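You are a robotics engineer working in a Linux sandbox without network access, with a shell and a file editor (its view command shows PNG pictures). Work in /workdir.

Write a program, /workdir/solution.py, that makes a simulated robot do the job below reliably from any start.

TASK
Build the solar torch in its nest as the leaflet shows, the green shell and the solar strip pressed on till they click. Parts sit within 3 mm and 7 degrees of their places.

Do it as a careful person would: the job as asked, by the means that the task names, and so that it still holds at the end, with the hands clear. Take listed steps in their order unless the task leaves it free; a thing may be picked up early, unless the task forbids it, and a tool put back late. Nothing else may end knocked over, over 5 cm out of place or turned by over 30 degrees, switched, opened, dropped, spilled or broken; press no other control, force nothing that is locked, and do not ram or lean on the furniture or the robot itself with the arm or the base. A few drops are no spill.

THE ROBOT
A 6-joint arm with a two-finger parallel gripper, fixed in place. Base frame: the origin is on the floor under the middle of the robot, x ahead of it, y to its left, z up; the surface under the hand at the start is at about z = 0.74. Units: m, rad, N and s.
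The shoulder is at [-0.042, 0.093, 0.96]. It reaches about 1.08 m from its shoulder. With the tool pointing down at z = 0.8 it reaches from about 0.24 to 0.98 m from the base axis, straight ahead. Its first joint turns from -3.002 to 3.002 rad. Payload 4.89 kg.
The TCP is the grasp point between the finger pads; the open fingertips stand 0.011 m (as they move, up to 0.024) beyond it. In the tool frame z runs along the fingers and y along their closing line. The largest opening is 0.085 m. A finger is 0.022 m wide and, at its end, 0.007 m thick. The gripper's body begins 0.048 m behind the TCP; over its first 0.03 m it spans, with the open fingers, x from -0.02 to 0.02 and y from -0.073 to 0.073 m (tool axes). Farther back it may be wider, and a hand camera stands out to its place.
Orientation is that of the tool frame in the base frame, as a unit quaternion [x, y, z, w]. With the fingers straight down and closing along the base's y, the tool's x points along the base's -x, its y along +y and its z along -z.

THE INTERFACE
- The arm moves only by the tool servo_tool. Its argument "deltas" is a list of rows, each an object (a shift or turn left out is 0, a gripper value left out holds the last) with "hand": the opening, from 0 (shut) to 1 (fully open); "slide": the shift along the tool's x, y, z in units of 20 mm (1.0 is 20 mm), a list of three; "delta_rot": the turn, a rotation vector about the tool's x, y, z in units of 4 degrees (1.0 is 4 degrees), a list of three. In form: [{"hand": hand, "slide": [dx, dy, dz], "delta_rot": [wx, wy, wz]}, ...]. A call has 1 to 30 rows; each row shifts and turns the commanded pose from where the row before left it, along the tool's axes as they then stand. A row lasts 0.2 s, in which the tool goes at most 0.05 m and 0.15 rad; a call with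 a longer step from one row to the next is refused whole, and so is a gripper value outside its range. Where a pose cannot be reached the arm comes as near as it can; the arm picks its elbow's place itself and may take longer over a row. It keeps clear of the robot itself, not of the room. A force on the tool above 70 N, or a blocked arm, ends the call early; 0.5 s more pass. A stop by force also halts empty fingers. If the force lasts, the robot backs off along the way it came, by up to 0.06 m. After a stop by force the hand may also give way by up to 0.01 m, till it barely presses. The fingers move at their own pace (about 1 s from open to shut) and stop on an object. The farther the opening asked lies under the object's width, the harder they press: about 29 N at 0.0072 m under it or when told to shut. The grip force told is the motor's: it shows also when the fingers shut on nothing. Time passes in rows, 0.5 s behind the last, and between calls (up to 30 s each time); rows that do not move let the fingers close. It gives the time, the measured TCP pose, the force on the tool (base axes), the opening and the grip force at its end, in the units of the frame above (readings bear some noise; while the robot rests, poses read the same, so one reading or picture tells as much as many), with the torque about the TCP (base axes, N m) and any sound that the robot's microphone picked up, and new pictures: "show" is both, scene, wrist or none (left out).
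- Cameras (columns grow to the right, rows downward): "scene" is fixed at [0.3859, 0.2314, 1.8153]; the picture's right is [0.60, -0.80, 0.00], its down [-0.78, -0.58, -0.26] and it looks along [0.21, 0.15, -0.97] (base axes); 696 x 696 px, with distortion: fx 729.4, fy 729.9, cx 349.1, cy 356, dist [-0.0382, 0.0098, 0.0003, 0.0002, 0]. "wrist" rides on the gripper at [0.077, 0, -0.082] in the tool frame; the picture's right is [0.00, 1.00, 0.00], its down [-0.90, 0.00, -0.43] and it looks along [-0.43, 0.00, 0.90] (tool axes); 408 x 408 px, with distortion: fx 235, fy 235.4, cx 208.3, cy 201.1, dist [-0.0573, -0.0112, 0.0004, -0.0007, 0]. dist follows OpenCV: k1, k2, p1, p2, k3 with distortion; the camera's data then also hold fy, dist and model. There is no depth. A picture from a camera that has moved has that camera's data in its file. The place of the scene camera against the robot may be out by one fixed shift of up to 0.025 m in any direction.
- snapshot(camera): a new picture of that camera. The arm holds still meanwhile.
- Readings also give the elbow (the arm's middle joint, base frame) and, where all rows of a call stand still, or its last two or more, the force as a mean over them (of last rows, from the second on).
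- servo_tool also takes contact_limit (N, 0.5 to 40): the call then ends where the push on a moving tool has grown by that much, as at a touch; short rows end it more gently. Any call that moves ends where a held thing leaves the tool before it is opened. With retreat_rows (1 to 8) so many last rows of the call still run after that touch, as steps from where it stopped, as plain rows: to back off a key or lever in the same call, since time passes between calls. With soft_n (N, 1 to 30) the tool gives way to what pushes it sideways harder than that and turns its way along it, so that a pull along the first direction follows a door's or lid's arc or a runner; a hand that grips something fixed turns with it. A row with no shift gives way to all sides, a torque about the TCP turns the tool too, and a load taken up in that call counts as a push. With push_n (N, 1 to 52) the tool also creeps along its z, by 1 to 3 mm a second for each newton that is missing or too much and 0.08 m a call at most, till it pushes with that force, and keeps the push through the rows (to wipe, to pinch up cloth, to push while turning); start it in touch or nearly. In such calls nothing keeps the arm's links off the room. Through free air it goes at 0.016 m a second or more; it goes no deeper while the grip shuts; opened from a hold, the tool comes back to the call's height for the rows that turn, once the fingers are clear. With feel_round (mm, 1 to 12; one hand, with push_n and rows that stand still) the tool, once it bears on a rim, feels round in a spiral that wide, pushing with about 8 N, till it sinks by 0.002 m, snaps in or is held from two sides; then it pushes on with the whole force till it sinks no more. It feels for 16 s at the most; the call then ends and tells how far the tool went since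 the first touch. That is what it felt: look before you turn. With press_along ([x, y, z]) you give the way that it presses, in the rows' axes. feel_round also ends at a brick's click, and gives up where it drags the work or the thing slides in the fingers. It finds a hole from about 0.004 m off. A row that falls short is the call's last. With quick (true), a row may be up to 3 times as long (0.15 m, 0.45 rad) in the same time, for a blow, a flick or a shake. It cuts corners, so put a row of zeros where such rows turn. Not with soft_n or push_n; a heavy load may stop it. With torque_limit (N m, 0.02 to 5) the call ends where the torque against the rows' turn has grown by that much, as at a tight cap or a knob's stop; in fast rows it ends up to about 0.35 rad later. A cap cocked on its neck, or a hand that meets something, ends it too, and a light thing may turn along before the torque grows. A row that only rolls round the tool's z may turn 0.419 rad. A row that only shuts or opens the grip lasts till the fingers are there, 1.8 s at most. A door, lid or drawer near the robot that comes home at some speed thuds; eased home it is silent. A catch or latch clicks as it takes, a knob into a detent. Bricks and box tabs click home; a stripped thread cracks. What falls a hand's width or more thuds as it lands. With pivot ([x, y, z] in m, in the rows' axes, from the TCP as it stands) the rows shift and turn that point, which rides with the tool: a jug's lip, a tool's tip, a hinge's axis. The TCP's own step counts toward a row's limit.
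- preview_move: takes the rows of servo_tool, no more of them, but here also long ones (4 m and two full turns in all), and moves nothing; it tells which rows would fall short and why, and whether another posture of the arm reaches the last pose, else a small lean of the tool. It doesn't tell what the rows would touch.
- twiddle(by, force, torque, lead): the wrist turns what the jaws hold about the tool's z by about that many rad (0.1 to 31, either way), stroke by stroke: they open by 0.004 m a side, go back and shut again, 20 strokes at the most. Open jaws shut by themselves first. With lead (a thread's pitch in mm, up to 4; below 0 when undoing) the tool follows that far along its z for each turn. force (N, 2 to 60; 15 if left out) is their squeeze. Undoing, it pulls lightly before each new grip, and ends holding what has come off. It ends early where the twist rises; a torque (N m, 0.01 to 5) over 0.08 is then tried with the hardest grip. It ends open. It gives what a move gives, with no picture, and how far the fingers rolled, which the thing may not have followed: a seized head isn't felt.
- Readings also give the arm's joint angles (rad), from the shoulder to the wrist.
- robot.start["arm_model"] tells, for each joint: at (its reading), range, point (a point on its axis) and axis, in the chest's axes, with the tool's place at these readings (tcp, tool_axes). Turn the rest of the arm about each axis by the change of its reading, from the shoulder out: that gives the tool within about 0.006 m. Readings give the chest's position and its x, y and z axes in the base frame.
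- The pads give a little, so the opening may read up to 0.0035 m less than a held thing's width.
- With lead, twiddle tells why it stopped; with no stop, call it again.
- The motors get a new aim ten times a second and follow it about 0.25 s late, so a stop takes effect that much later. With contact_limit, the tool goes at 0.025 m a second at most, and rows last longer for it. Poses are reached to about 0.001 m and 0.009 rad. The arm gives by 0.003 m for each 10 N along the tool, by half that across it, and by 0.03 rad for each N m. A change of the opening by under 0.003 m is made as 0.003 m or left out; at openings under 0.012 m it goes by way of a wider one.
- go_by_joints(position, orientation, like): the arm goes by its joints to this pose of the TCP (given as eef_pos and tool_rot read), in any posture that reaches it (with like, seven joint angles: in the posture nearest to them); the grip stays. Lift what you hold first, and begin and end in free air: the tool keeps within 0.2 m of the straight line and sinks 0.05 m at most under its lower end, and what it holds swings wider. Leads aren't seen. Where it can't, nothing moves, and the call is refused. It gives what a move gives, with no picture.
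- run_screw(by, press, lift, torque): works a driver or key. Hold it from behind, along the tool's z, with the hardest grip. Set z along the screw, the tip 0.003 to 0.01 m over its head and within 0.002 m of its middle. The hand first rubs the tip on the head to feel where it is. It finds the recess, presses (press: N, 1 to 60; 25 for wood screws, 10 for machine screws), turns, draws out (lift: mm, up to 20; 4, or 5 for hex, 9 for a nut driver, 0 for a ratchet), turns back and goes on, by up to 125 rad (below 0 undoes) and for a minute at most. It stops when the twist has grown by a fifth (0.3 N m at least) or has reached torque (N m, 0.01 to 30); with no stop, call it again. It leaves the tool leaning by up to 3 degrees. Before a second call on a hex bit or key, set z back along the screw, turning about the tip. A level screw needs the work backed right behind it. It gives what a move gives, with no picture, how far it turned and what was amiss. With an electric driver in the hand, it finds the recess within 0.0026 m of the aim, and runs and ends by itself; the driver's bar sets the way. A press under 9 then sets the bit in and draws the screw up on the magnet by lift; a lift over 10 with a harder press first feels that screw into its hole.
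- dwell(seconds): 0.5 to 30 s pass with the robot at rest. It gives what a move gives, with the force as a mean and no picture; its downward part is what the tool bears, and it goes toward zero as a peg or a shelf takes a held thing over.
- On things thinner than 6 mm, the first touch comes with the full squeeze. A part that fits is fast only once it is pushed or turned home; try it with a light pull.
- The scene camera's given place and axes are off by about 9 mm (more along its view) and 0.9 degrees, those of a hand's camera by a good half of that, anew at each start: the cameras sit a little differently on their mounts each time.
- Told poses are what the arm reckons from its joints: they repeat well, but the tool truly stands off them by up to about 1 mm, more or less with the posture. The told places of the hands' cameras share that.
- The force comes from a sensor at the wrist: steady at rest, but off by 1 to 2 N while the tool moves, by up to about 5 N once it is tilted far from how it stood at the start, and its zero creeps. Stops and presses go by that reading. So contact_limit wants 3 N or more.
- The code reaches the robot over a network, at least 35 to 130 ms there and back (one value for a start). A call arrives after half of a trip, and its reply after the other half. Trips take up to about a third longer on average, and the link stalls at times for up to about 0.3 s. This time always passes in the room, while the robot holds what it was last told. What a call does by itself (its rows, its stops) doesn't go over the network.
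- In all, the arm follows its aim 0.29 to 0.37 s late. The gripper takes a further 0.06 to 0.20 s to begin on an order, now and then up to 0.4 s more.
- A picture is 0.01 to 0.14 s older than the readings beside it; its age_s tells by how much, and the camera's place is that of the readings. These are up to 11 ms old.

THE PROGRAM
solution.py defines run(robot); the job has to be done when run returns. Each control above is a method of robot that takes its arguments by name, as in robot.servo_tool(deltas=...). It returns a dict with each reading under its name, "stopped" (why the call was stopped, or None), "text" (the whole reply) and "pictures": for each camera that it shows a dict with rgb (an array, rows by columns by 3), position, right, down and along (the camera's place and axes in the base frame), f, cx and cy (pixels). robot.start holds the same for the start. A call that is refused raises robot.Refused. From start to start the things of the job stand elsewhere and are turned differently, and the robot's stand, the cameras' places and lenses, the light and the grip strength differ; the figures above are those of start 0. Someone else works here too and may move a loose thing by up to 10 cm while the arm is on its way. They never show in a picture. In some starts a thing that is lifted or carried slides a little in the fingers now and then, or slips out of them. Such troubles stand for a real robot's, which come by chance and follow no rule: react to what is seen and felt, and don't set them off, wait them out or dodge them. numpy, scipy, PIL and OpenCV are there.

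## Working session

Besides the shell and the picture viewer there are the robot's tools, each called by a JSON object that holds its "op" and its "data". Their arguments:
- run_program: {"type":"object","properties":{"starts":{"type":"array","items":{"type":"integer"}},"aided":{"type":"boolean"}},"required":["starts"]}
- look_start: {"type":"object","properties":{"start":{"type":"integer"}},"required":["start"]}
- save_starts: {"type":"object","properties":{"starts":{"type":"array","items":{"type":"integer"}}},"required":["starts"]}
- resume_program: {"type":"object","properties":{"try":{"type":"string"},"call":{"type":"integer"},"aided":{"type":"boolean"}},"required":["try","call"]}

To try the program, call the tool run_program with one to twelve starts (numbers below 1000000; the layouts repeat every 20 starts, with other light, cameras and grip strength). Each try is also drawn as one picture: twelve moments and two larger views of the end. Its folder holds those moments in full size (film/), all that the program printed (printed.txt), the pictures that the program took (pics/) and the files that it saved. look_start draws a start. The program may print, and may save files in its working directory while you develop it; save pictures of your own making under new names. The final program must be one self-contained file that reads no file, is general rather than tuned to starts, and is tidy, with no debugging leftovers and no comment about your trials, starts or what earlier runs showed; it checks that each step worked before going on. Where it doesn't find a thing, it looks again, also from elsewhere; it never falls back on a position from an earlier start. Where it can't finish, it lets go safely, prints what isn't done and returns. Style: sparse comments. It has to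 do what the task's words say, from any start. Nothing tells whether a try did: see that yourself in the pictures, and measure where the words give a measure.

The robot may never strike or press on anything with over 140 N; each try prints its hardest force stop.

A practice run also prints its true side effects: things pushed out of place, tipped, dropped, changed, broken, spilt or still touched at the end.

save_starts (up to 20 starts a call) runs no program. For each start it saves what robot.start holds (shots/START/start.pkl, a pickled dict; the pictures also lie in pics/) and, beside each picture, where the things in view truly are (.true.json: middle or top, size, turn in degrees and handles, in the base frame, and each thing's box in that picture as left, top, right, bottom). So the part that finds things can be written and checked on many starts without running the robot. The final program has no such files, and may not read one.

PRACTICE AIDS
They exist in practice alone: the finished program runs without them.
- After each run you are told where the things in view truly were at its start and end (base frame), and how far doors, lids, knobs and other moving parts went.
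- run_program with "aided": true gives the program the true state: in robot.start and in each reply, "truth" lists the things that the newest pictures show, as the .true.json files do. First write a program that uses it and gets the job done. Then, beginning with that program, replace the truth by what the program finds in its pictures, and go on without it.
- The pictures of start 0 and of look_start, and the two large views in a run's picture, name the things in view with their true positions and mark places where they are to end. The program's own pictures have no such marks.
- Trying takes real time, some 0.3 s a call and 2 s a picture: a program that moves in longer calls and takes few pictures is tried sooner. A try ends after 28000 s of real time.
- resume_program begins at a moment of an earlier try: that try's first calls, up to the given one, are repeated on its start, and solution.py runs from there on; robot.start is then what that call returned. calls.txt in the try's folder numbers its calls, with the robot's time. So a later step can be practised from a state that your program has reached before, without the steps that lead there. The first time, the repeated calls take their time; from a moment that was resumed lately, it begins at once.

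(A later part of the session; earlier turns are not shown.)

View /workdir/pics/leaf.png

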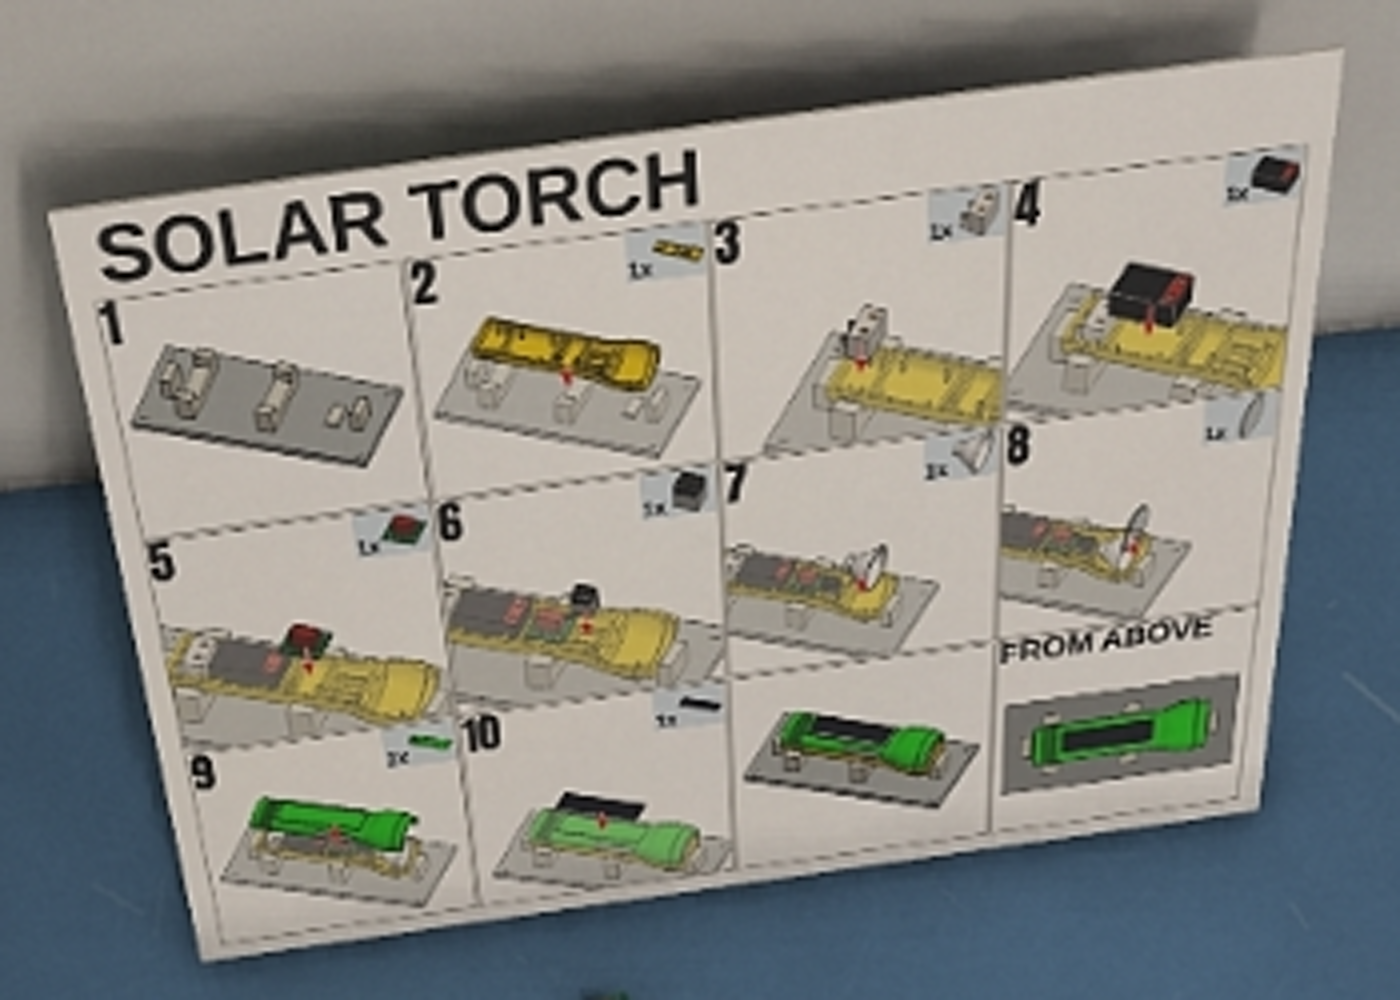

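View /workdir/pics/parts.png

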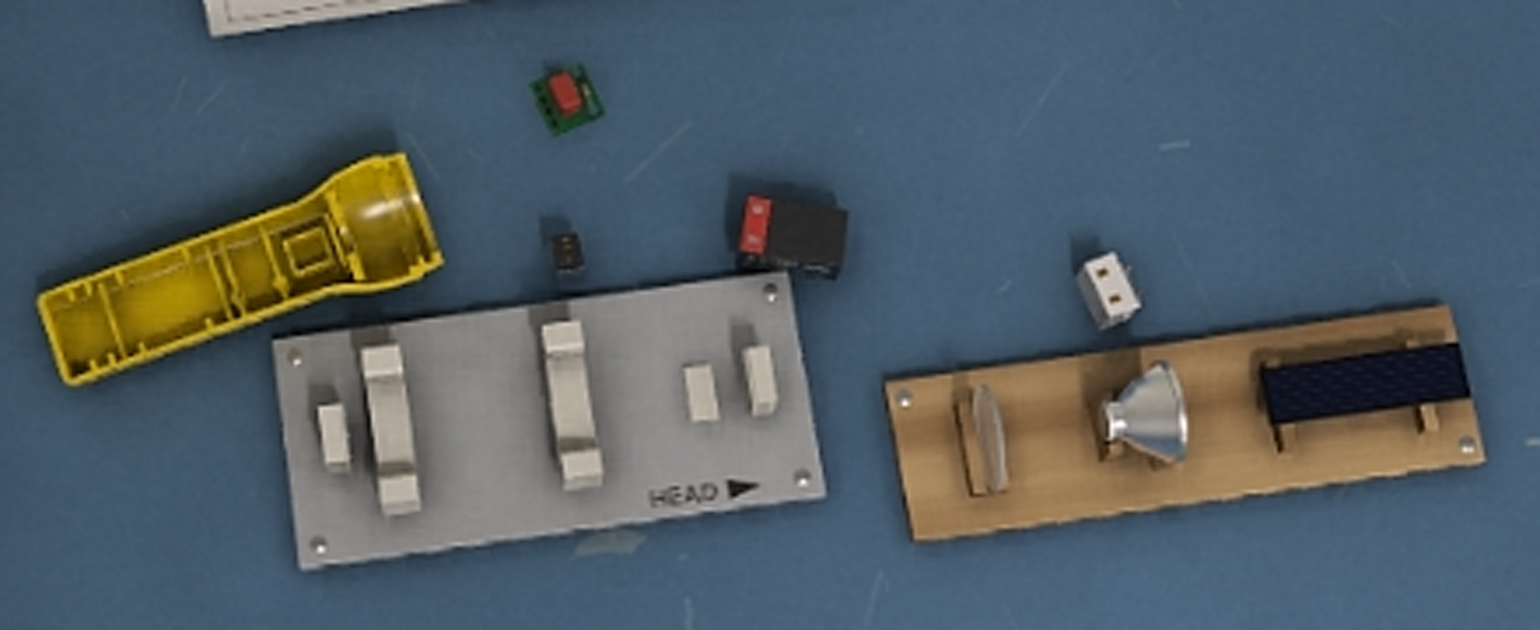

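View /workdir/pics/m0.png

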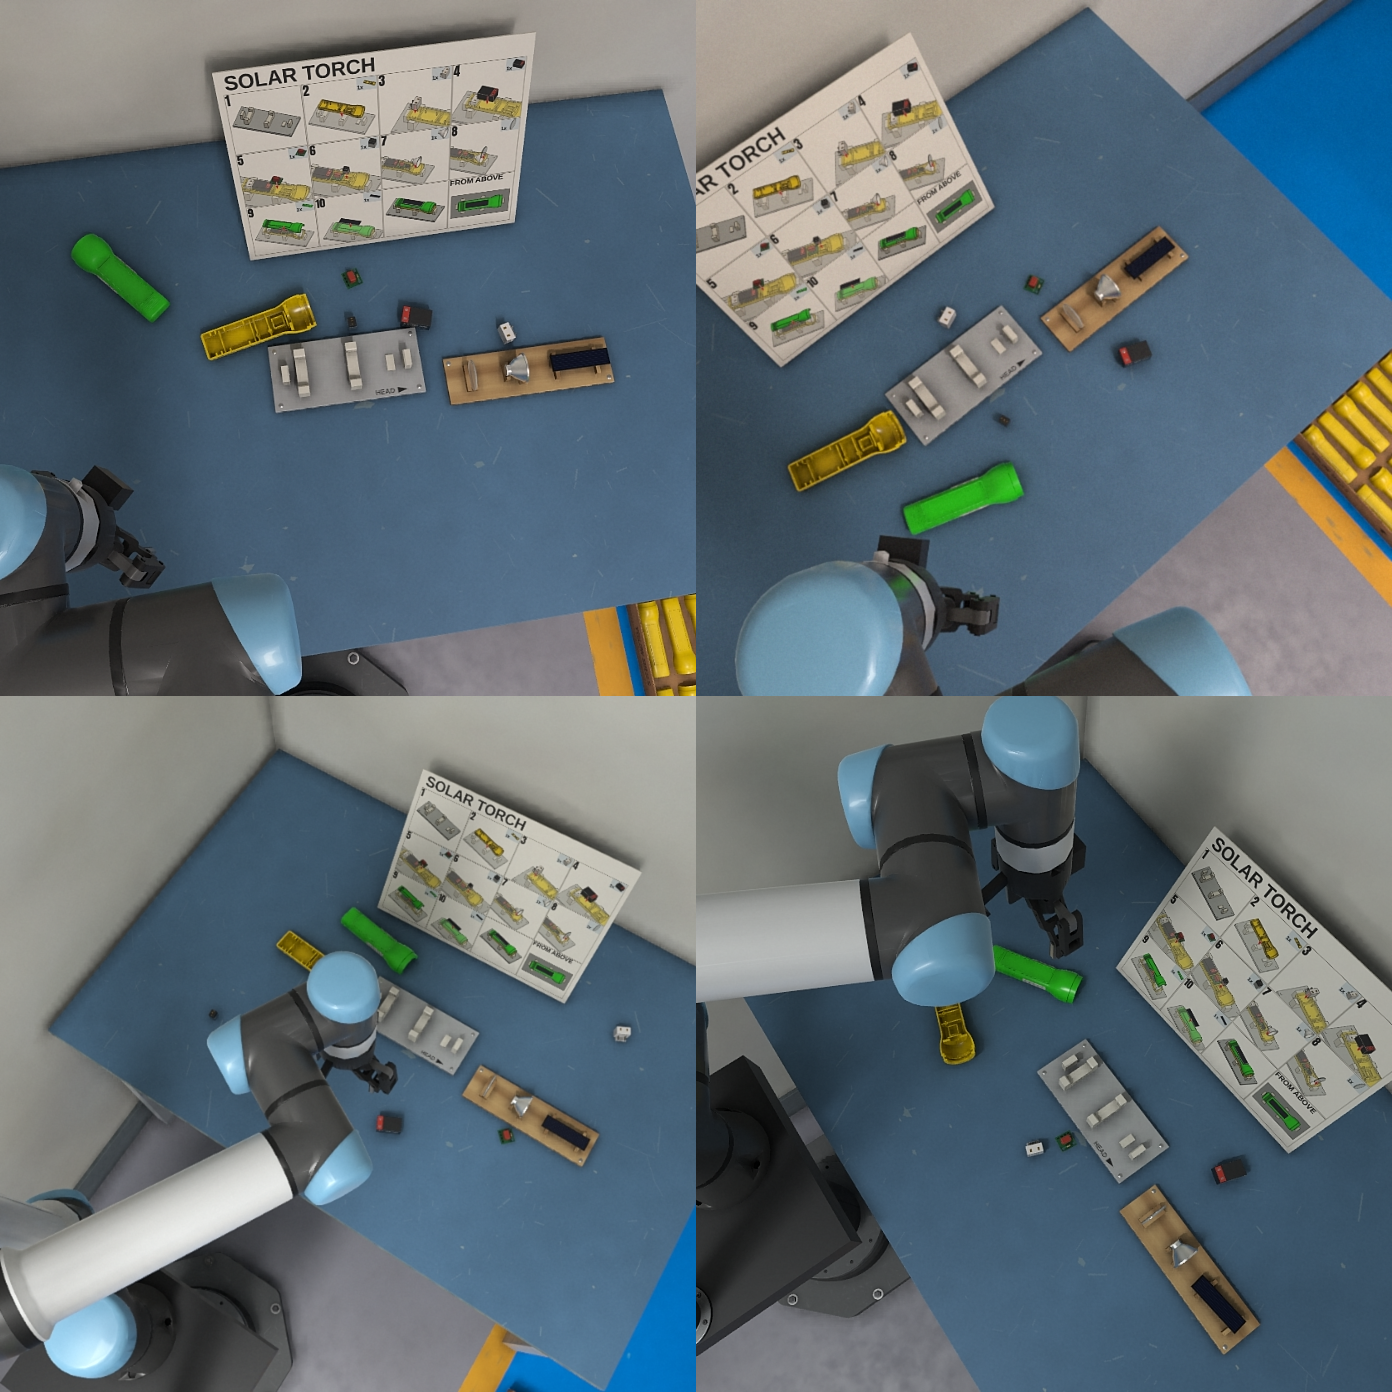

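View /workdir/pics/m1.png

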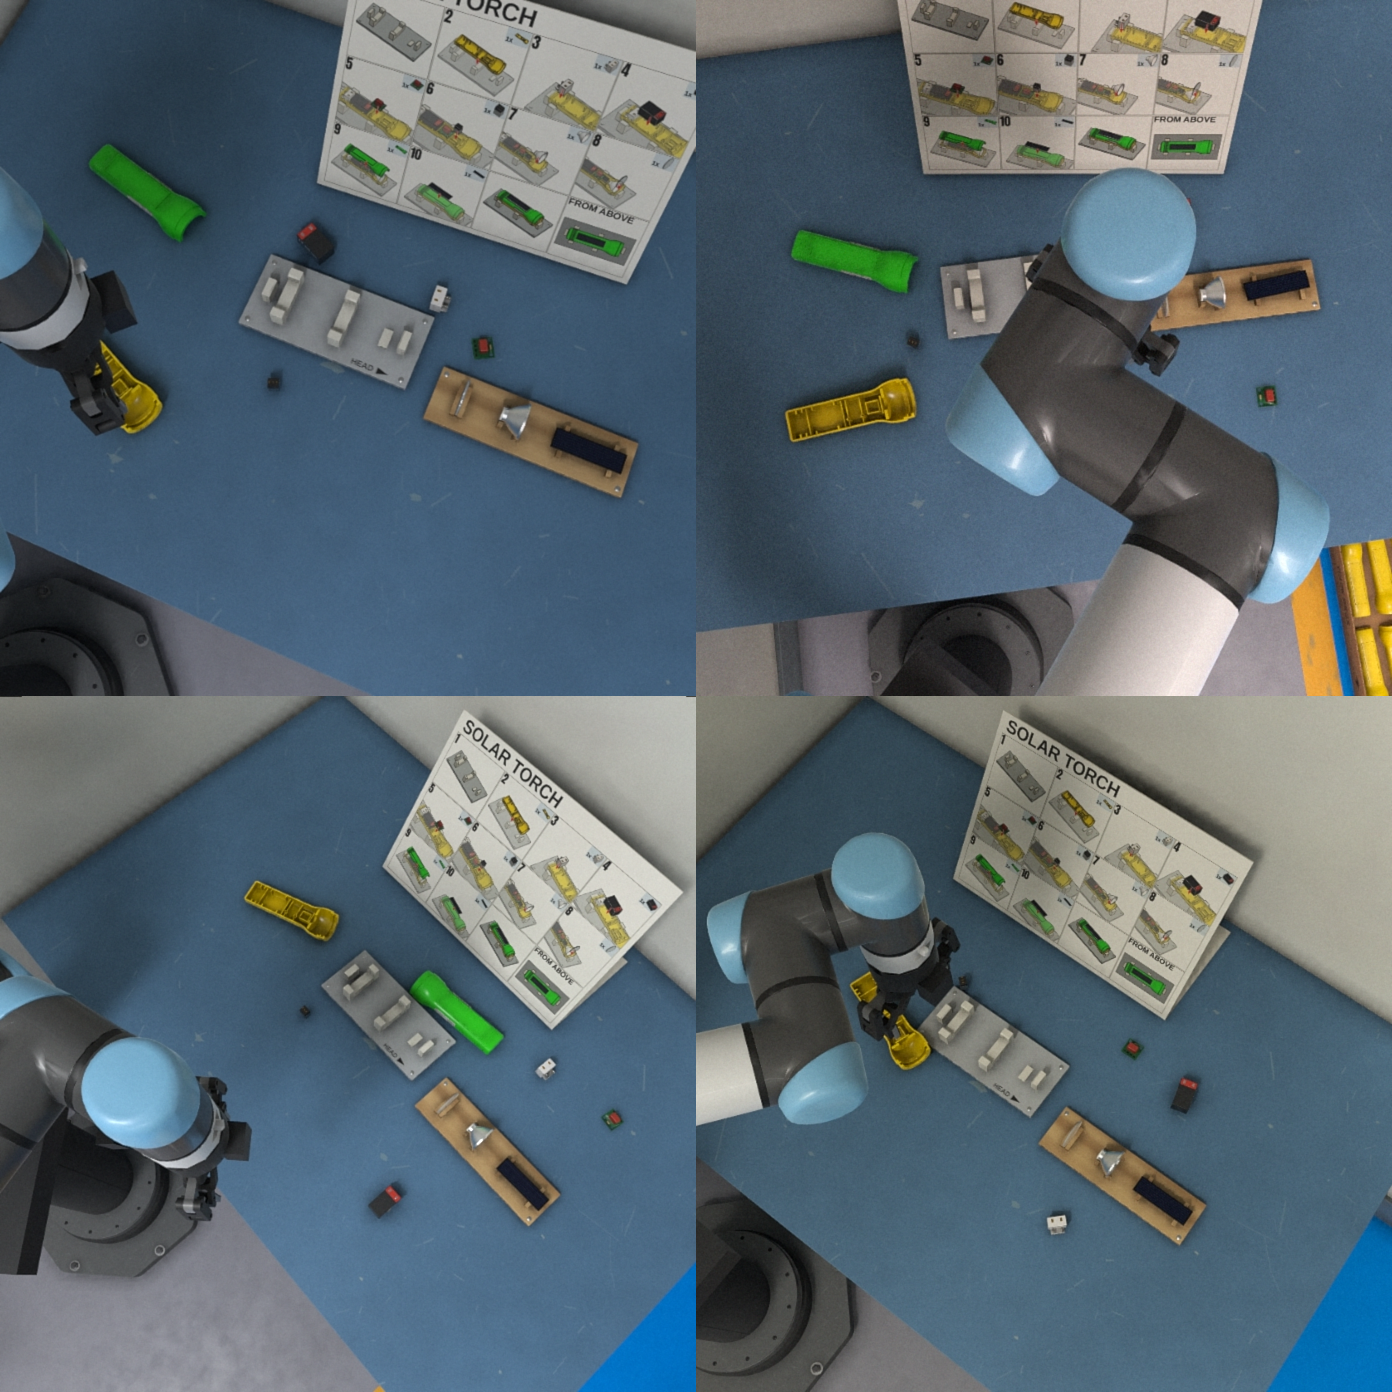

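View /workdir/pics/m2.png

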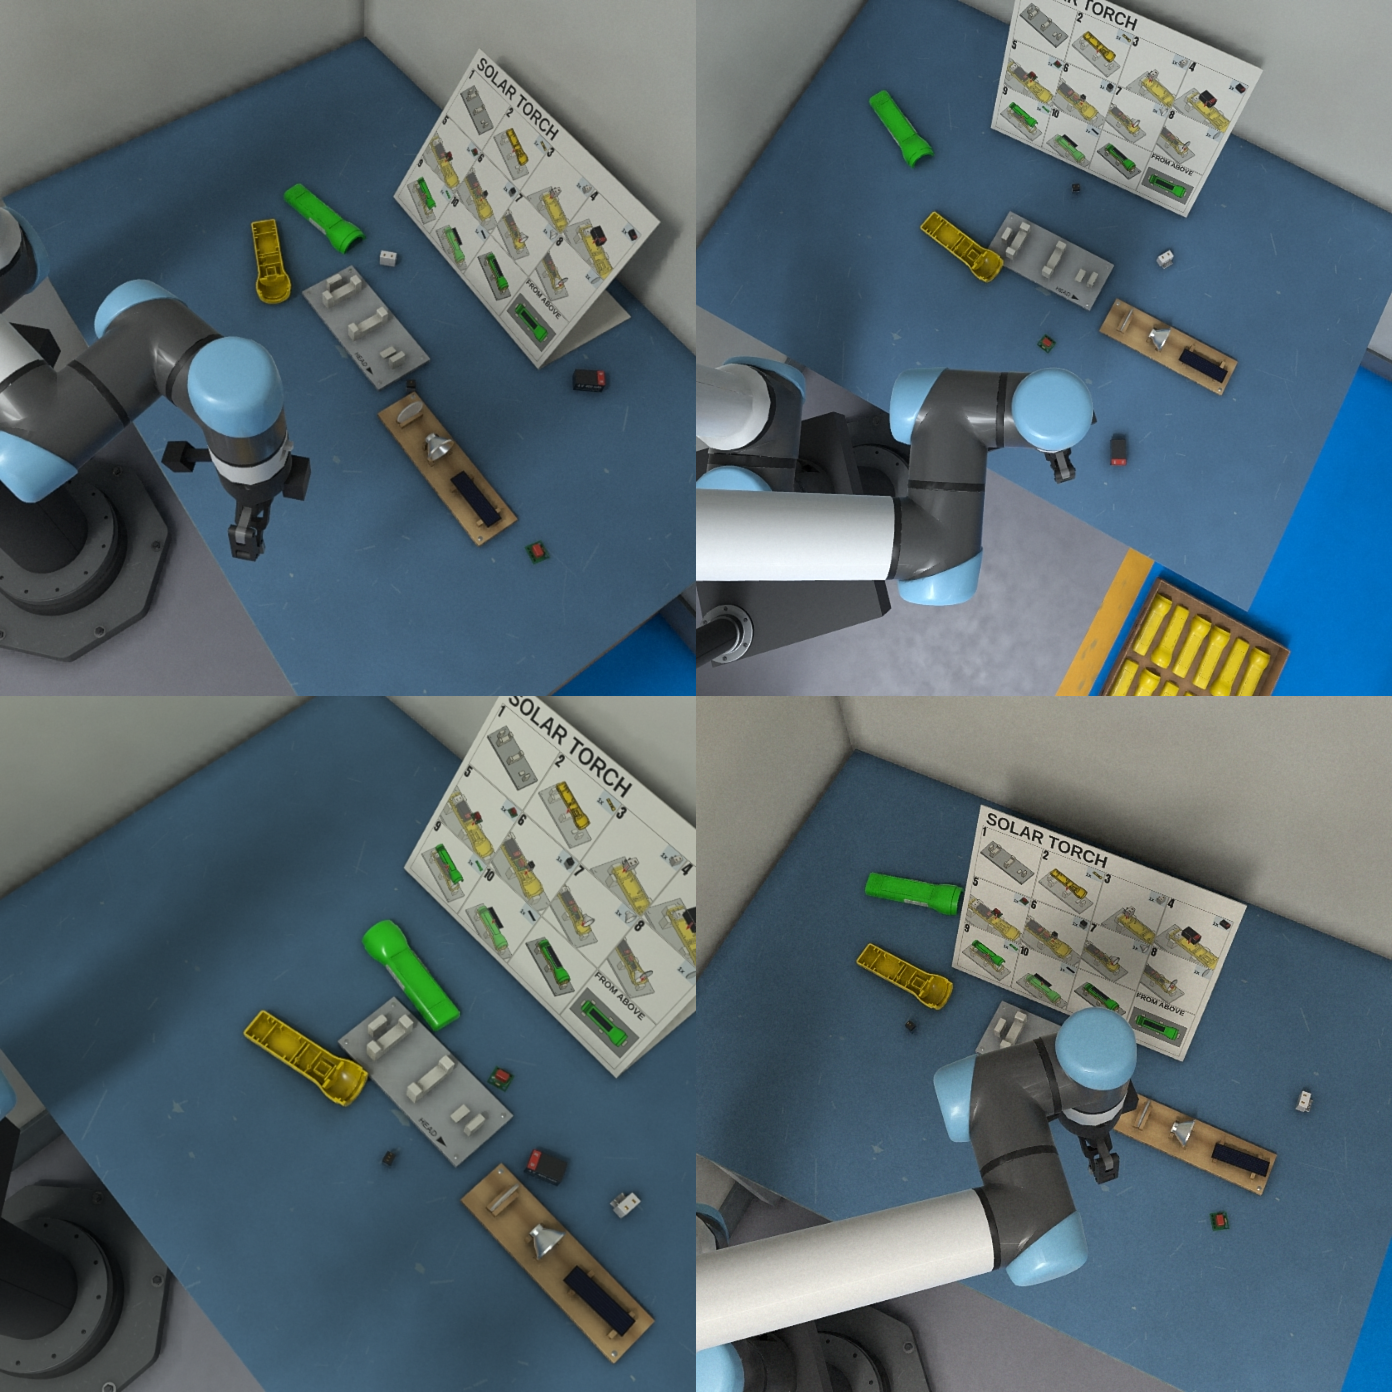

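View /workdir/pics/m3.png

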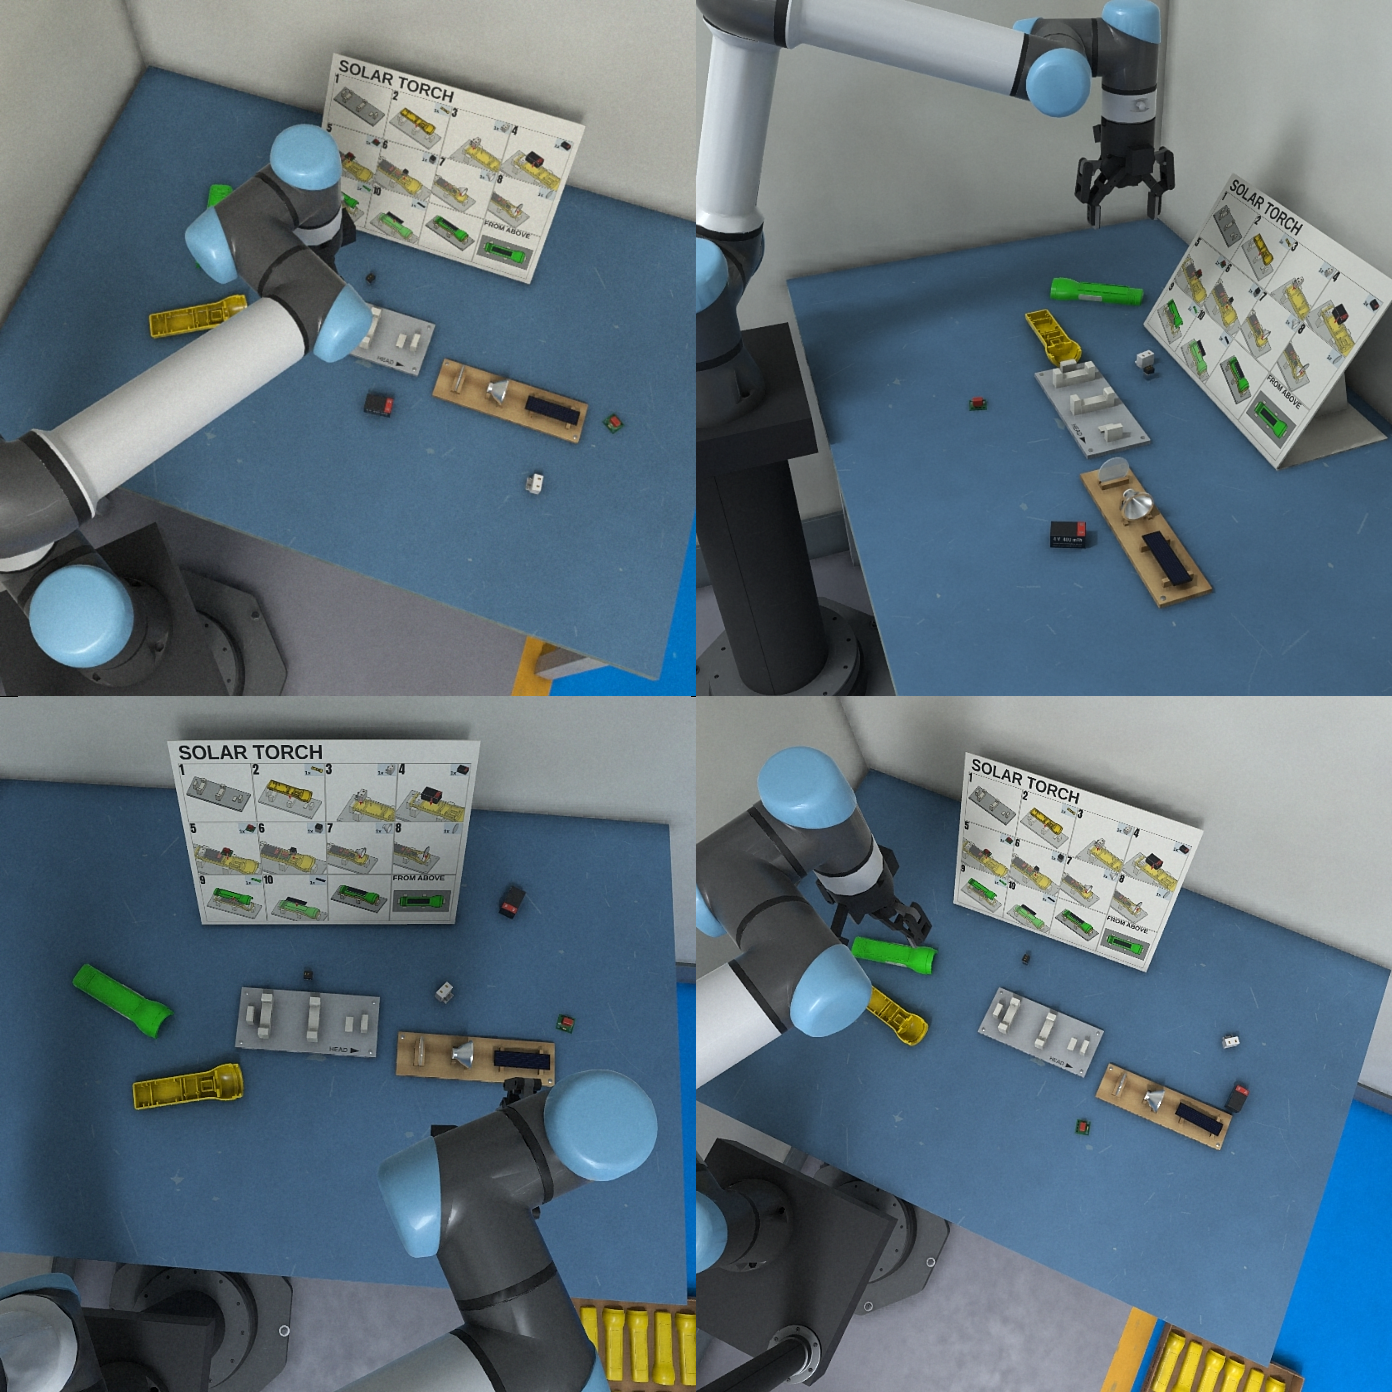

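View /workdir/pics/m4.png

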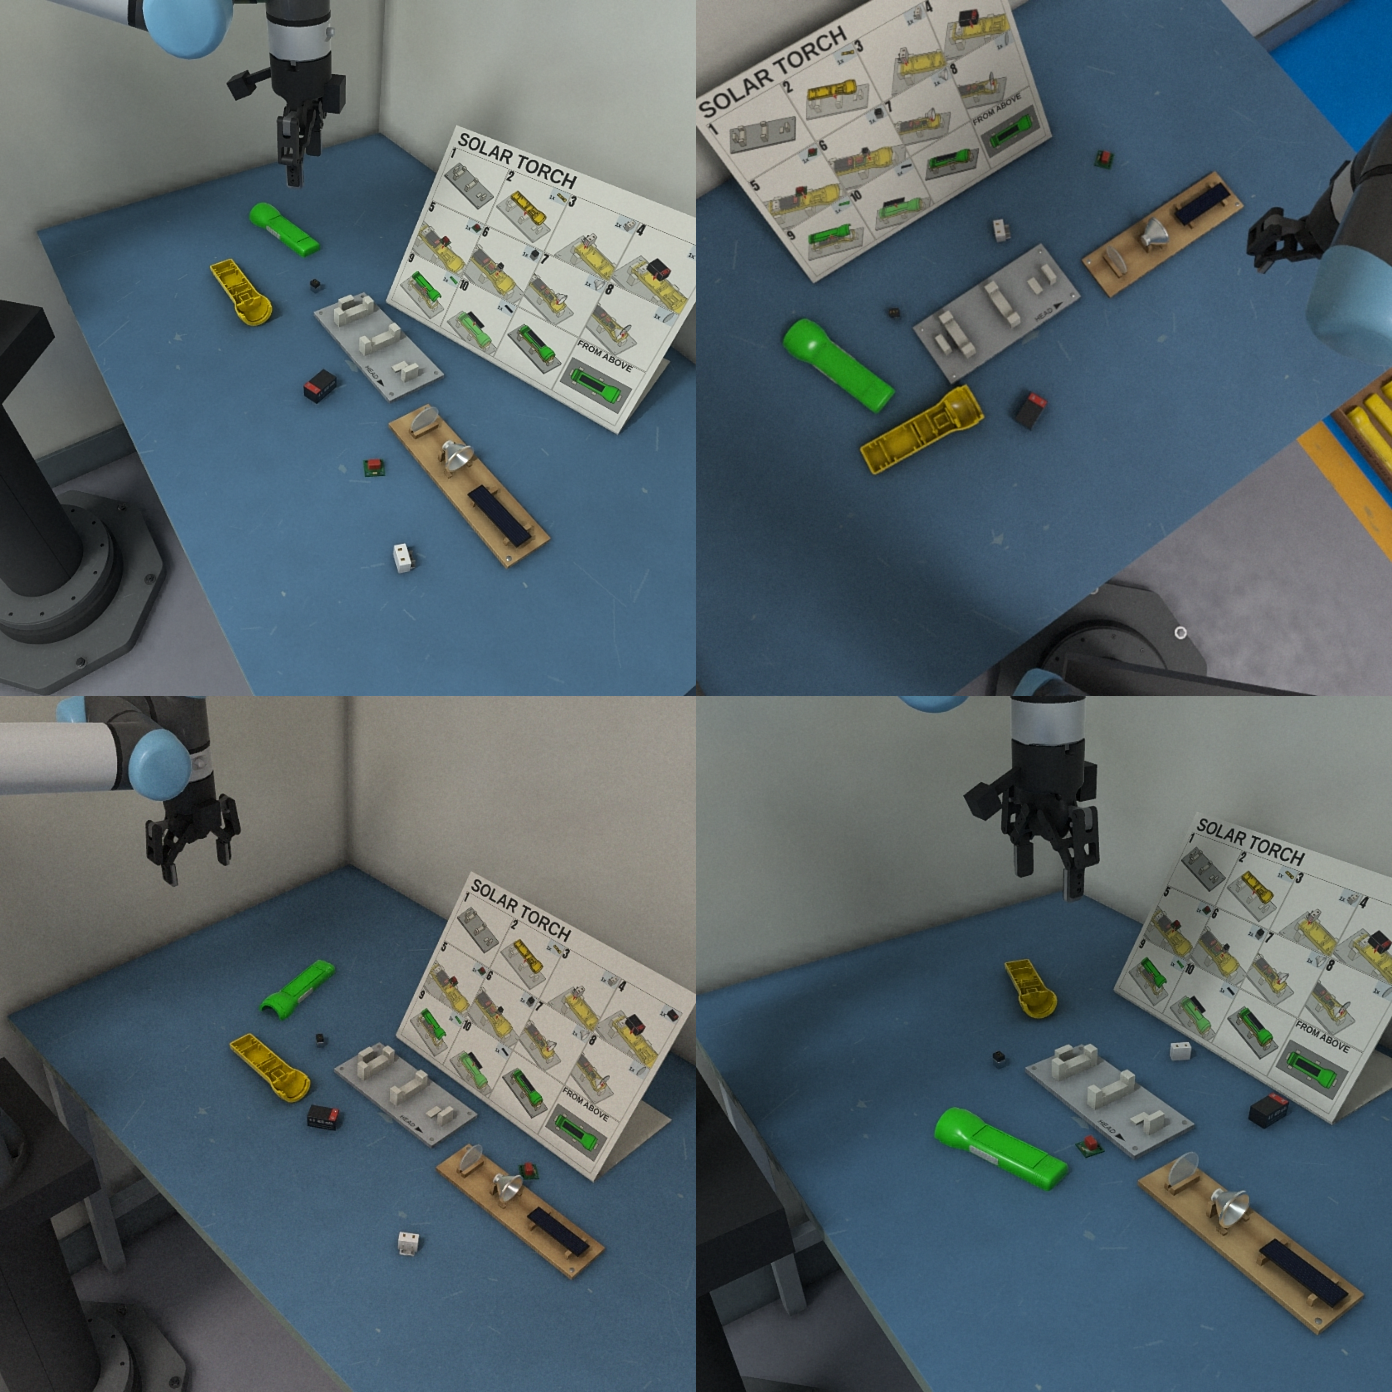

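```bash
cd /workdir; python3 -c "
import pickle,json,numpy as np
for i in range(20):
    d=pickle.load(open(f'shots/{i}/start.pkl','rb'))
    s=d['pictures']['scene'];w=d['pictures']['wrist']
    print(i,d['eef_pos'],d['tool_rot'],d['joint angles'],'cam',s['position'],s['rgb'].shape,s['f'],w['rgb'].shape,w['f'],'chest',d['chest position'])
    T={}
    for c in ('wrist','scene'):
        for t in json.load(open(f'shots/{i}/pics/000_{c}.true.json'))['things']: T[t['name']]=t
    print('   ',' | '.join(f\"{n.split()[0][:5]}:{t['centre'][0]:.2f},{t['centre'][1]:.2f},{t['yaw']:.0f}\" for n,t in sorted(T.items())), T['round lens']['centre'][2] if 'round lens' in T else '')
"
```

```text
0 [0.2652, 0.4223, 1.0567] [-0.001, 1.0, 0.0, 0.001] [0.829, -0.077, 0.0, 1.868, 1.791, 1.573, 0.827] cam [0.3859 0.2314 1.8153] (696, 696, 3) 729.4 (408, 408, 3) 235.0 chest [0.0001, -0.0001, 0.9599]
    charg:0.79,0.21,149 | circu:0.72,0.45,61 | lamp:0.74,0.17,-135 | lower:0.57,0.51,-34 | round:0.70,0.22,-45 | solar:0.82,0.10,-45 | switc:0.66,0.41,-132 | torch:0.73,0.34,118 | upper:0.51,0.74,87 0.771
1 [0.3749, 0.3388, 1.0868] [0.0, 1.0, 0.0, 0.0] [0.527, -0.106, 0.0, 1.815, 1.707, 1.571, 0.529] cam [0.4187 0.237  1.7166] (696, 696, 3) 659.0 (408, 408, 3) 235.0 chest [0.0001, -0.0, 0.96]
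    charg:0.76,0.41,-110 | circu:0.83,0.28,-18 | lamp:0.81,0.17,-135 | lower:0.53,0.53,-58 | round:0.77,0.22,-45 | solar:0.88,0.10,-45 | switc:0.60,0.30,65 | torch:0.72,0.12,115 | upper:0.48,0.35,-63 0.771
2 [0.5503, -0.1092, 1.0911] [-0.001, 1.0, 0.0, 0.001] [-0.49, -0.012, 0.0, 1.716, 1.705, 1.569, -0.492] cam [ 0.2897 -0.2984  2.1013] (696, 696, 3) 759.8 (408, 408, 3) 235.0 chest [0.0001, 0.0002, 0.9599]
    charg:0.98,-0.45,26 | circu:0.69,-0.36,46 | lamp:0.75,-0.35,180 | lower:0.79,0.12,-97 | round:0.75,-0.29,-90 | solar:0.75,-0.45,-90 | switc:0.59,0.23,-175 | torch:0.59,-0.17,116 | upper:0.91,0.05,-100 0.771
3 [0.5878, -0.0823, 1.0848] [0.001, 1.0, 0.0, 0.0] [-0.408, 0.068, 0.0, 1.649, 1.717, 1.571, -0.408] cam [ 0.349  -0.4211  1.7524] (696, 696, 3) 639.5 (408, 408, 3) 235.0 chest [-0.0003, -0.0, 0.9601]
    charg:0.46,-0.25,-111 | circu:0.51,-0.27,-7 | lamp:0.55,-0.50,180 | leafl:0.87,-0.28,-86 | lower:0.47,0.02,-110 | round:0.55,-0.44,-90 | solar:0.55,-0.59,-83 | switc:0.75,0.03,-23 | torch:0.69,-0.46,161 | upper:0.64,0.00,-59 0.771
4 [0.4639, 0.2032, 1.061] [0.001, 1.0, 0.0, 0.0] [0.166, -0.124, 0.0, 1.897, 1.773, 1.573, 0.168] cam [ 0.5881 -0.0783  1.7834] (696, 696, 3) 877.4 (408, 408, 3) 235.0 chest [0.0, 0.0, 0.96]
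    charg:0.84,0.24,138 | circu:0.86,0.17,73 | lamp:0.85,0.07,-135 | lower:0.42,0.31,-70 | round:0.81,0.11,-45 | solar:0.92,-0.00,-45 | switc:0.60,0.22,-23 | torch:0.72,0.37,109 | upper:0.54,0.53,-61 0.771
5 [0.5628, 0.1806, 1.0605] [0.0, 1.0, 0.0, 0.0] [0.091, 0.08, 0.0, 1.7, 1.78, 1.571, 0.091] cam [0.4156 0.1316 1.7694] (696, 696, 3) 761.5 (408, 408, 3) 235.0 chest [-0.0002, 0.0001, 0.9597]
    charg:0.62,0.17,100 | circu:0.69,-0.04,-136 | lamp:0.74,0.10,-135 | leafl:0.85,0.41,-52 | lower:0.33,0.39,-40 | round:0.70,0.15,-45 | solar:0.81,0.04,-40 | switc:0.45,0.38,103 | torch:0.81,0.20,46 | upper:0.49,0.52,-68 0.771
6 [0.4731, -0.0676, 1.0233] [-0.003, 1.0, 0.0, 0.001] [-0.489, -0.188, 0.0, 2.049, 1.862, 1.571, -0.492] cam [ 0.6606 -0.1855  1.7693] (696, 696, 3) 659.2 (408, 408, 3) 235.0 chest [0.0001, -0.0, 0.9599]
    charg:0.93,0.15,132 | circu:1.04,0.07,-54 | lamp:0.81,0.03,-135 | lower:0.49,0.41,-26 | round:0.77,0.08,-45 | solar:0.89,-0.04,-44 | switc:0.53,0.22,136 | torch:0.68,-0.08,45 | upper:0.79,0.24,140 0.771
7 [0.2349, 0.4991, 1.0648] [0.0, 1.0, 0.0, -0.001] [0.977, 0.065, 0.0, 1.705, 1.768, 1.571, 0.977] cam [0.5998 0.2291 2.0536] (696, 696, 3) 905.9 (408, 408, 3) 235.0 chest [0.0001, -0.0001, 0.9601]
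    charg:0.50,0.43,134 | circu:0.43,0.72,-179 | lamp:0.50,0.55,-90 | leafl:0.24,0.89,0 | lower:0.10,0.53,-19 | round:0.44,0.55,0 | solar:0.60,0.55,0 | switc:0.16,0.65,139 | torch:0.54,0.70,104 0.771
8 [0.6014, -0.1609, 1.0006] [0.0, 1.0, 0.0, 0.0] [-0.529, 0.19, 0.0, 1.731, 1.922, 1.571, -0.529] cam [ 0.7776 -0.4974  1.912 ] (696, 696, 3) 855.9 (408, 408, 3) 235.0 chest [0.0, 0.0001, 0.9601]
    charg:0.65,0.41,-91 | circu:0.94,-0.06,124 | lamp:0.78,0.07,-135 | lower:0.45,0.36,-69 | round:0.73,0.11,-45 | solar:0.85,-0.00,-45 | switc:0.73,0.17,10 | torch:1.00,0.23,6 | upper:0.52,0.48,-36 0.771
9 [0.5007, -0.0142, 0.9994] [0.0, 1.0, 0.0, 0.001] [-0.34, -0.108, 0.0, 2.047, 1.941, 1.571, -0.34] cam [ 0.473  -0.0674  1.8515] (696, 696, 3) 623.2 (408, 408, 3) 235.0 chest [0.0001, -0.0001, 0.96]
    charg:0.81,0.24,105 | circu:0.55,0.15,-55 | lamp:0.74,0.10,-135 | lower:0.45,0.37,-56 | round:0.70,0.15,-45 | solar:0.81,0.03,-45 | switc:0.69,0.42,170 | torch:0.61,-0.07,-107 | upper:0.40,0.65,-72 0.771
10 [0.5394, -0.3236, 1.0114] [0.0, 1.0, 0.0, 0.0] [-0.827, 0.213, 0.0, 1.674, 1.887, 1.571, -0.827] cam [ 0.6101 -0.1888  1.7649] (696, 696, 3) 853.6 (408, 408, 3) 235.0 chest [0.0, 0.0001, 0.96]
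    charg:0.92,0.08,-47 | circu:0.77,0.24,-28 | lamp:0.81,0.03,-135 | lower:0.52,0.25,-33 | round:0.77,0.08,-45 | solar:0.88,-0.03,-42 | switc:0.63,0.12,63 | torch:0.82,0.12,160 | upper:0.65,0.38,127 0.771
11 [0.5925, 0.1094, 1.0558] [0.0, 1.0, 0.0, 0.0] [-0.045, 0.105, 0.0, 1.684, 1.789, 1.571, -0.045] cam [ 0.4488 -0.1706  2.1234] (696, 696, 3) 905.9 (408, 408, 3) 235.0 chest [0.0, -0.0, 0.96]
    charg:0.99,0.12,139 | circu:0.79,-0.01,77 | lamp:0.78,0.14,-135 | leafl:0.75,0.47,-44 | lower:0.45,0.55,-51 | round:0.73,0.18,-45 | solar:0.85,0.07,-41 | switc:0.43,0.46,119 | torch:0.60,0.26,-6 | upper:0.51,0.70,-32 0.771
12 [0.5127, 0.2822, 1.0444] [0.001, 1.0, 0.0, 0.0] [0.304, 0.086, 0.0, 1.735, 1.82, 1.571, 0.304] cam [ 0.3331 -0.2394  2.1157] (696, 696, 3) 883.4 (408, 408, 3) 235.0 chest [0.0, -0.0001, 0.96]
    charg:0.73,-0.06,-40 | circu:0.90,-0.03,-80 | lamp:0.74,0.10,-135 | leafl:0.82,0.47,-46 | lower:0.35,0.44,-16 | round:0.70,0.15,-45 | solar:0.81,0.03,-45 | switc:0.65,0.39,18 | torch:0.56,0.17,-38 | upper:0.45,0.61,-119 0.771
13 [0.1325, 0.6197, 1.0168] [0.0, 1.0, 0.0, 0.0] [1.237, 0.314, 0.0, 1.527, 1.843, 1.571, 1.237] cam [1.2531 0.1003 1.5754] (696, 696, 3) 905.9 (408, 408, 3) 235.0 chest [0.0001, 0.0002, 0.9599]
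    charg:0.13,0.67,14 | circu:0.14,0.38,-105 | lamp:0.45,0.50,-90 | leafl:0.23,0.82,1 | lower:0.01,0.55,-2 | round:0.39,0.50,0 | solar:0.55,0.50,0 | switc:0.17,0.66,103 | torch:0.46,0.40,67 | upper:-0.11,0.69,-122 0.771
14 [0.5138, 0.3771, 1.0327] [0.0, 1.0, 0.001, 0.0] [0.464, 0.227, 0.0, 1.602, 1.827, 1.569, 0.464] cam [0.3356 0.3216 1.7738] (696, 696, 3) 660.7 (408, 408, 3) 235.0 chest [0.0001, -0.0001, 0.9599]
    charg:0.48,0.65,140 | circu:0.68,0.62,-14 | lamp:0.50,0.55,-90 | lower:0.09,0.47,12 | round:0.44,0.55,0 | solar:0.60,0.55,0 | switc:0.25,0.66,177 | torch:0.58,0.82,-113 | upper:-0.04,0.60,-27 0.771
15 [0.5531, -0.0913, 1.0754] [0.0, 1.0, 0.0, 0.0] [-0.454, -0.007, 0.0, 1.751, 1.744, 1.571, -0.454] cam [ 0.3109 -0.4248  1.7748] (696, 696, 3) 559.5 (408, 408, 3) 235.0 chest [-0.0001, 0.0001, 0.9601]
    charg:0.72,-0.65,-144 | circu:0.45,-0.46,14 | lamp:0.55,-0.55,180 | leafl:0.87,-0.24,-88 | lower:0.50,-0.02,-104 | round:0.55,-0.49,-90 | solar:0.55,-0.65,-95 | switc:0.71,-0.22,-4 | torch:0.61,-0.70,-6 | upper:0.62,0.03,-78 0.771
16 [0.548, 0.2845, 1.0114] [0.0, 1.0, 0.0, 0.0] [0.288, 0.182, 0.0, 1.712, 1.895, 1.571, 0.288] cam [ 0.7855 -0.4872  1.468 ] (696, 696, 3) 635.4 (408, 408, 3) 235.0 chest [0.0001, -0.0001, 0.9601]
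    charg:0.78,-0.12,-155 | circu:0.71,0.00,18 | lamp:0.81,0.03,-135 | leafl:0.90,0.32,-28 | lower:0.42,0.29,-48 | round:0.77,0.08,-45 | solar:0.88,-0.04,-43 | switc:0.54,0.34,147 | torch:0.61,0.12,-116 | upper:0.44,0.49,144 0.771
17 [0.6051, -0.0323, 1.0693] [0.0, 1.0, -0.001, 0.0] [-0.307, 0.103, 0.0, 1.651, 1.754, 1.573, -0.305] cam [0.3211 0.1936 1.7535] (696, 696, 3) 736.8 (408, 408, 3) 235.0 chest [-0.0001, 0.0001, 0.9602]
    charg:0.72,0.32,110 | circu:0.87,0.19,175 | lamp:0.74,0.10,-135 | lower:0.41,0.37,-51 | round:0.70,0.15,-45 | solar:0.81,0.03,-45 | switc:0.57,0.45,-72 | torch:0.47,0.23,-21 | upper:0.48,0.51,63 0.771
18 [-0.0144, 0.4571, 1.0555] [0.0, 1.0, 0.0, 0.0] [1.438, -0.093, 0.0, 1.883, 1.791, 1.571, 1.44] cam [ 1.0194 -0.1574  1.7495] (696, 696, 3) 905.9 (408, 408, 3) 235.0 chest [0.0, 0.0001, 0.96]
    charg:0.53,0.39,129 | circu:0.55,0.61,141 | lamp:0.55,0.55,-90 | lower:0.13,0.46,-4 | round:0.49,0.55,0 | solar:0.65,0.55,0 | switc:0.13,0.56,-30 | torch:0.28,0.45,35 | upper:-0.01,0.63,-76 0.771
19 [0.5385, -0.1481, 1.0344] [0.0, 1.0, 0.0, 0.0] [-0.571, 0.014, 0.0, 1.838, 1.852, 1.571, -0.571] cam [ 0.0463 -0.8187  1.3444] (696, 696, 3) 779.9 (408, 408, 3) 235.0 chest [-0.0001, -0.0, 0.96]
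    charg:0.74,-0.19,-119 | circu:0.51,-0.27,-100 | lamp:0.55,-0.45,180 | leafl:0.88,-0.21,-90 | lower:0.67,0.08,-112 | round:0.55,-0.39,-90 | solar:0.55,-0.56,-89 | switc:0.52,-0.07,-90 | torch:0.73,-0.36,2 | upper:0.42,-0.22,108 0.771
```

```bash
mkdir -p /workdir/dev; cd /workdir; cat > dev/base.py <<'EOF'
import numpy as np, cv2, pickle, json
from scipy.spatial.transform import Rotation as Rot

def down(yaw):
    c, s = np.cos(yaw), np.sin(yaw)
    return np.array([[-c, -s, 0], [-s, c, 0], [0, 0, -1.0]])

class Arm:
    def __init__(s, robot):
        s.r = robot; s.last = robot.start; s.sync()
    def sync(s):
        s.p = np.array(s.last['eef_pos'], float); s.R = Rot.from_quat(s.last['tool_rot']).as_matrix()
    def rows(s, p, R, step=0.04, ang=0.14, hand=None):
        w = Rot.from_matrix(s.R.T @ R).as_rotvec(); d = np.asarray(p) - s.p
        n = max(1, int(np.ceil(max(np.linalg.norm(d) / step, np.linalg.norm(w) / ang))))
        out = []; Rc = s.R
        for i in range(n):
            row = {'slide': list(map(float, Rc.T @ d / n / 0.02)), 'delta_rot': list(map(float, w / n / np.radians(4)))}
            if hand is not None: row['hand'] = hand
            out.append(row); Rc = Rc @ Rot.from_rotvec(w / n).as_matrix()
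        return out
    def go(s, p, R, hand=None, show=None, step=0.04, **k):
        rows = s.rows(p, R, step=step, hand=hand)
        while rows:
            kw = dict(k)
            if show and len(rows) <= 30: kw['show'] = show
            s.last = s.r.servo_tool(deltas=rows[:30], **kw); rows = rows[30:]
        s.sync()
        return s.last
EOF
cat dev/base.py > solution.py; cat >> solution.py <<'EOF'

CAM = np.array([0.077, 0, -0.082]); ALONG = np.array([-0.432, 0, 0.902])
def run(robot):
    a = Arm(robot)
    T = {t['name']: t for t in robot.start['truth']}
    print(robot.start['truth'])
    log = []
    def view(name, c, yaw, dist, tilt=0):
        R = down(yaw) @ Rot.from_rotvec([0, np.radians(tilt), 0]).as_matrix()
        p = np.array(c) - R @ (CAM + dist * ALONG)
        a.go([a.p[0], a.p[1], max(a.p[2], 0.86)], a.R)
        a.go([p[0], p[1], max(p[2], 0.86)], R)
        r = a.go(p, R, show='wrist')
        print(len(log), name, np.round(p, 4), r['text'])
        log.append((name, r))
    h = np.radians(45)
    nest = [0.619, 0.370, 0.76]
    view('nest', nest, h, 0.20, 25.6)
    view('nest', nest, h, 0.16, 0)
    view('nest', nest, h - np.pi/2, 0.2, 0)
    for n in ['lower shell', 'upper shell', 'charging pin block', 'torch battery', 'circuit board', 'switch block']:
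        t = T[n]
        view(n, t['centre'], h, 0.17 if 'shell' in n else 0.14, 25.6)
    for n in ['round lens', 'lamp cup', 'solar strip']:
        view(n, T[n]['centre'], h, 0.15, 0)
    pickle.dump(log, open('log.pkl', 'wb'))
EOF
```

```text
(no output)
```

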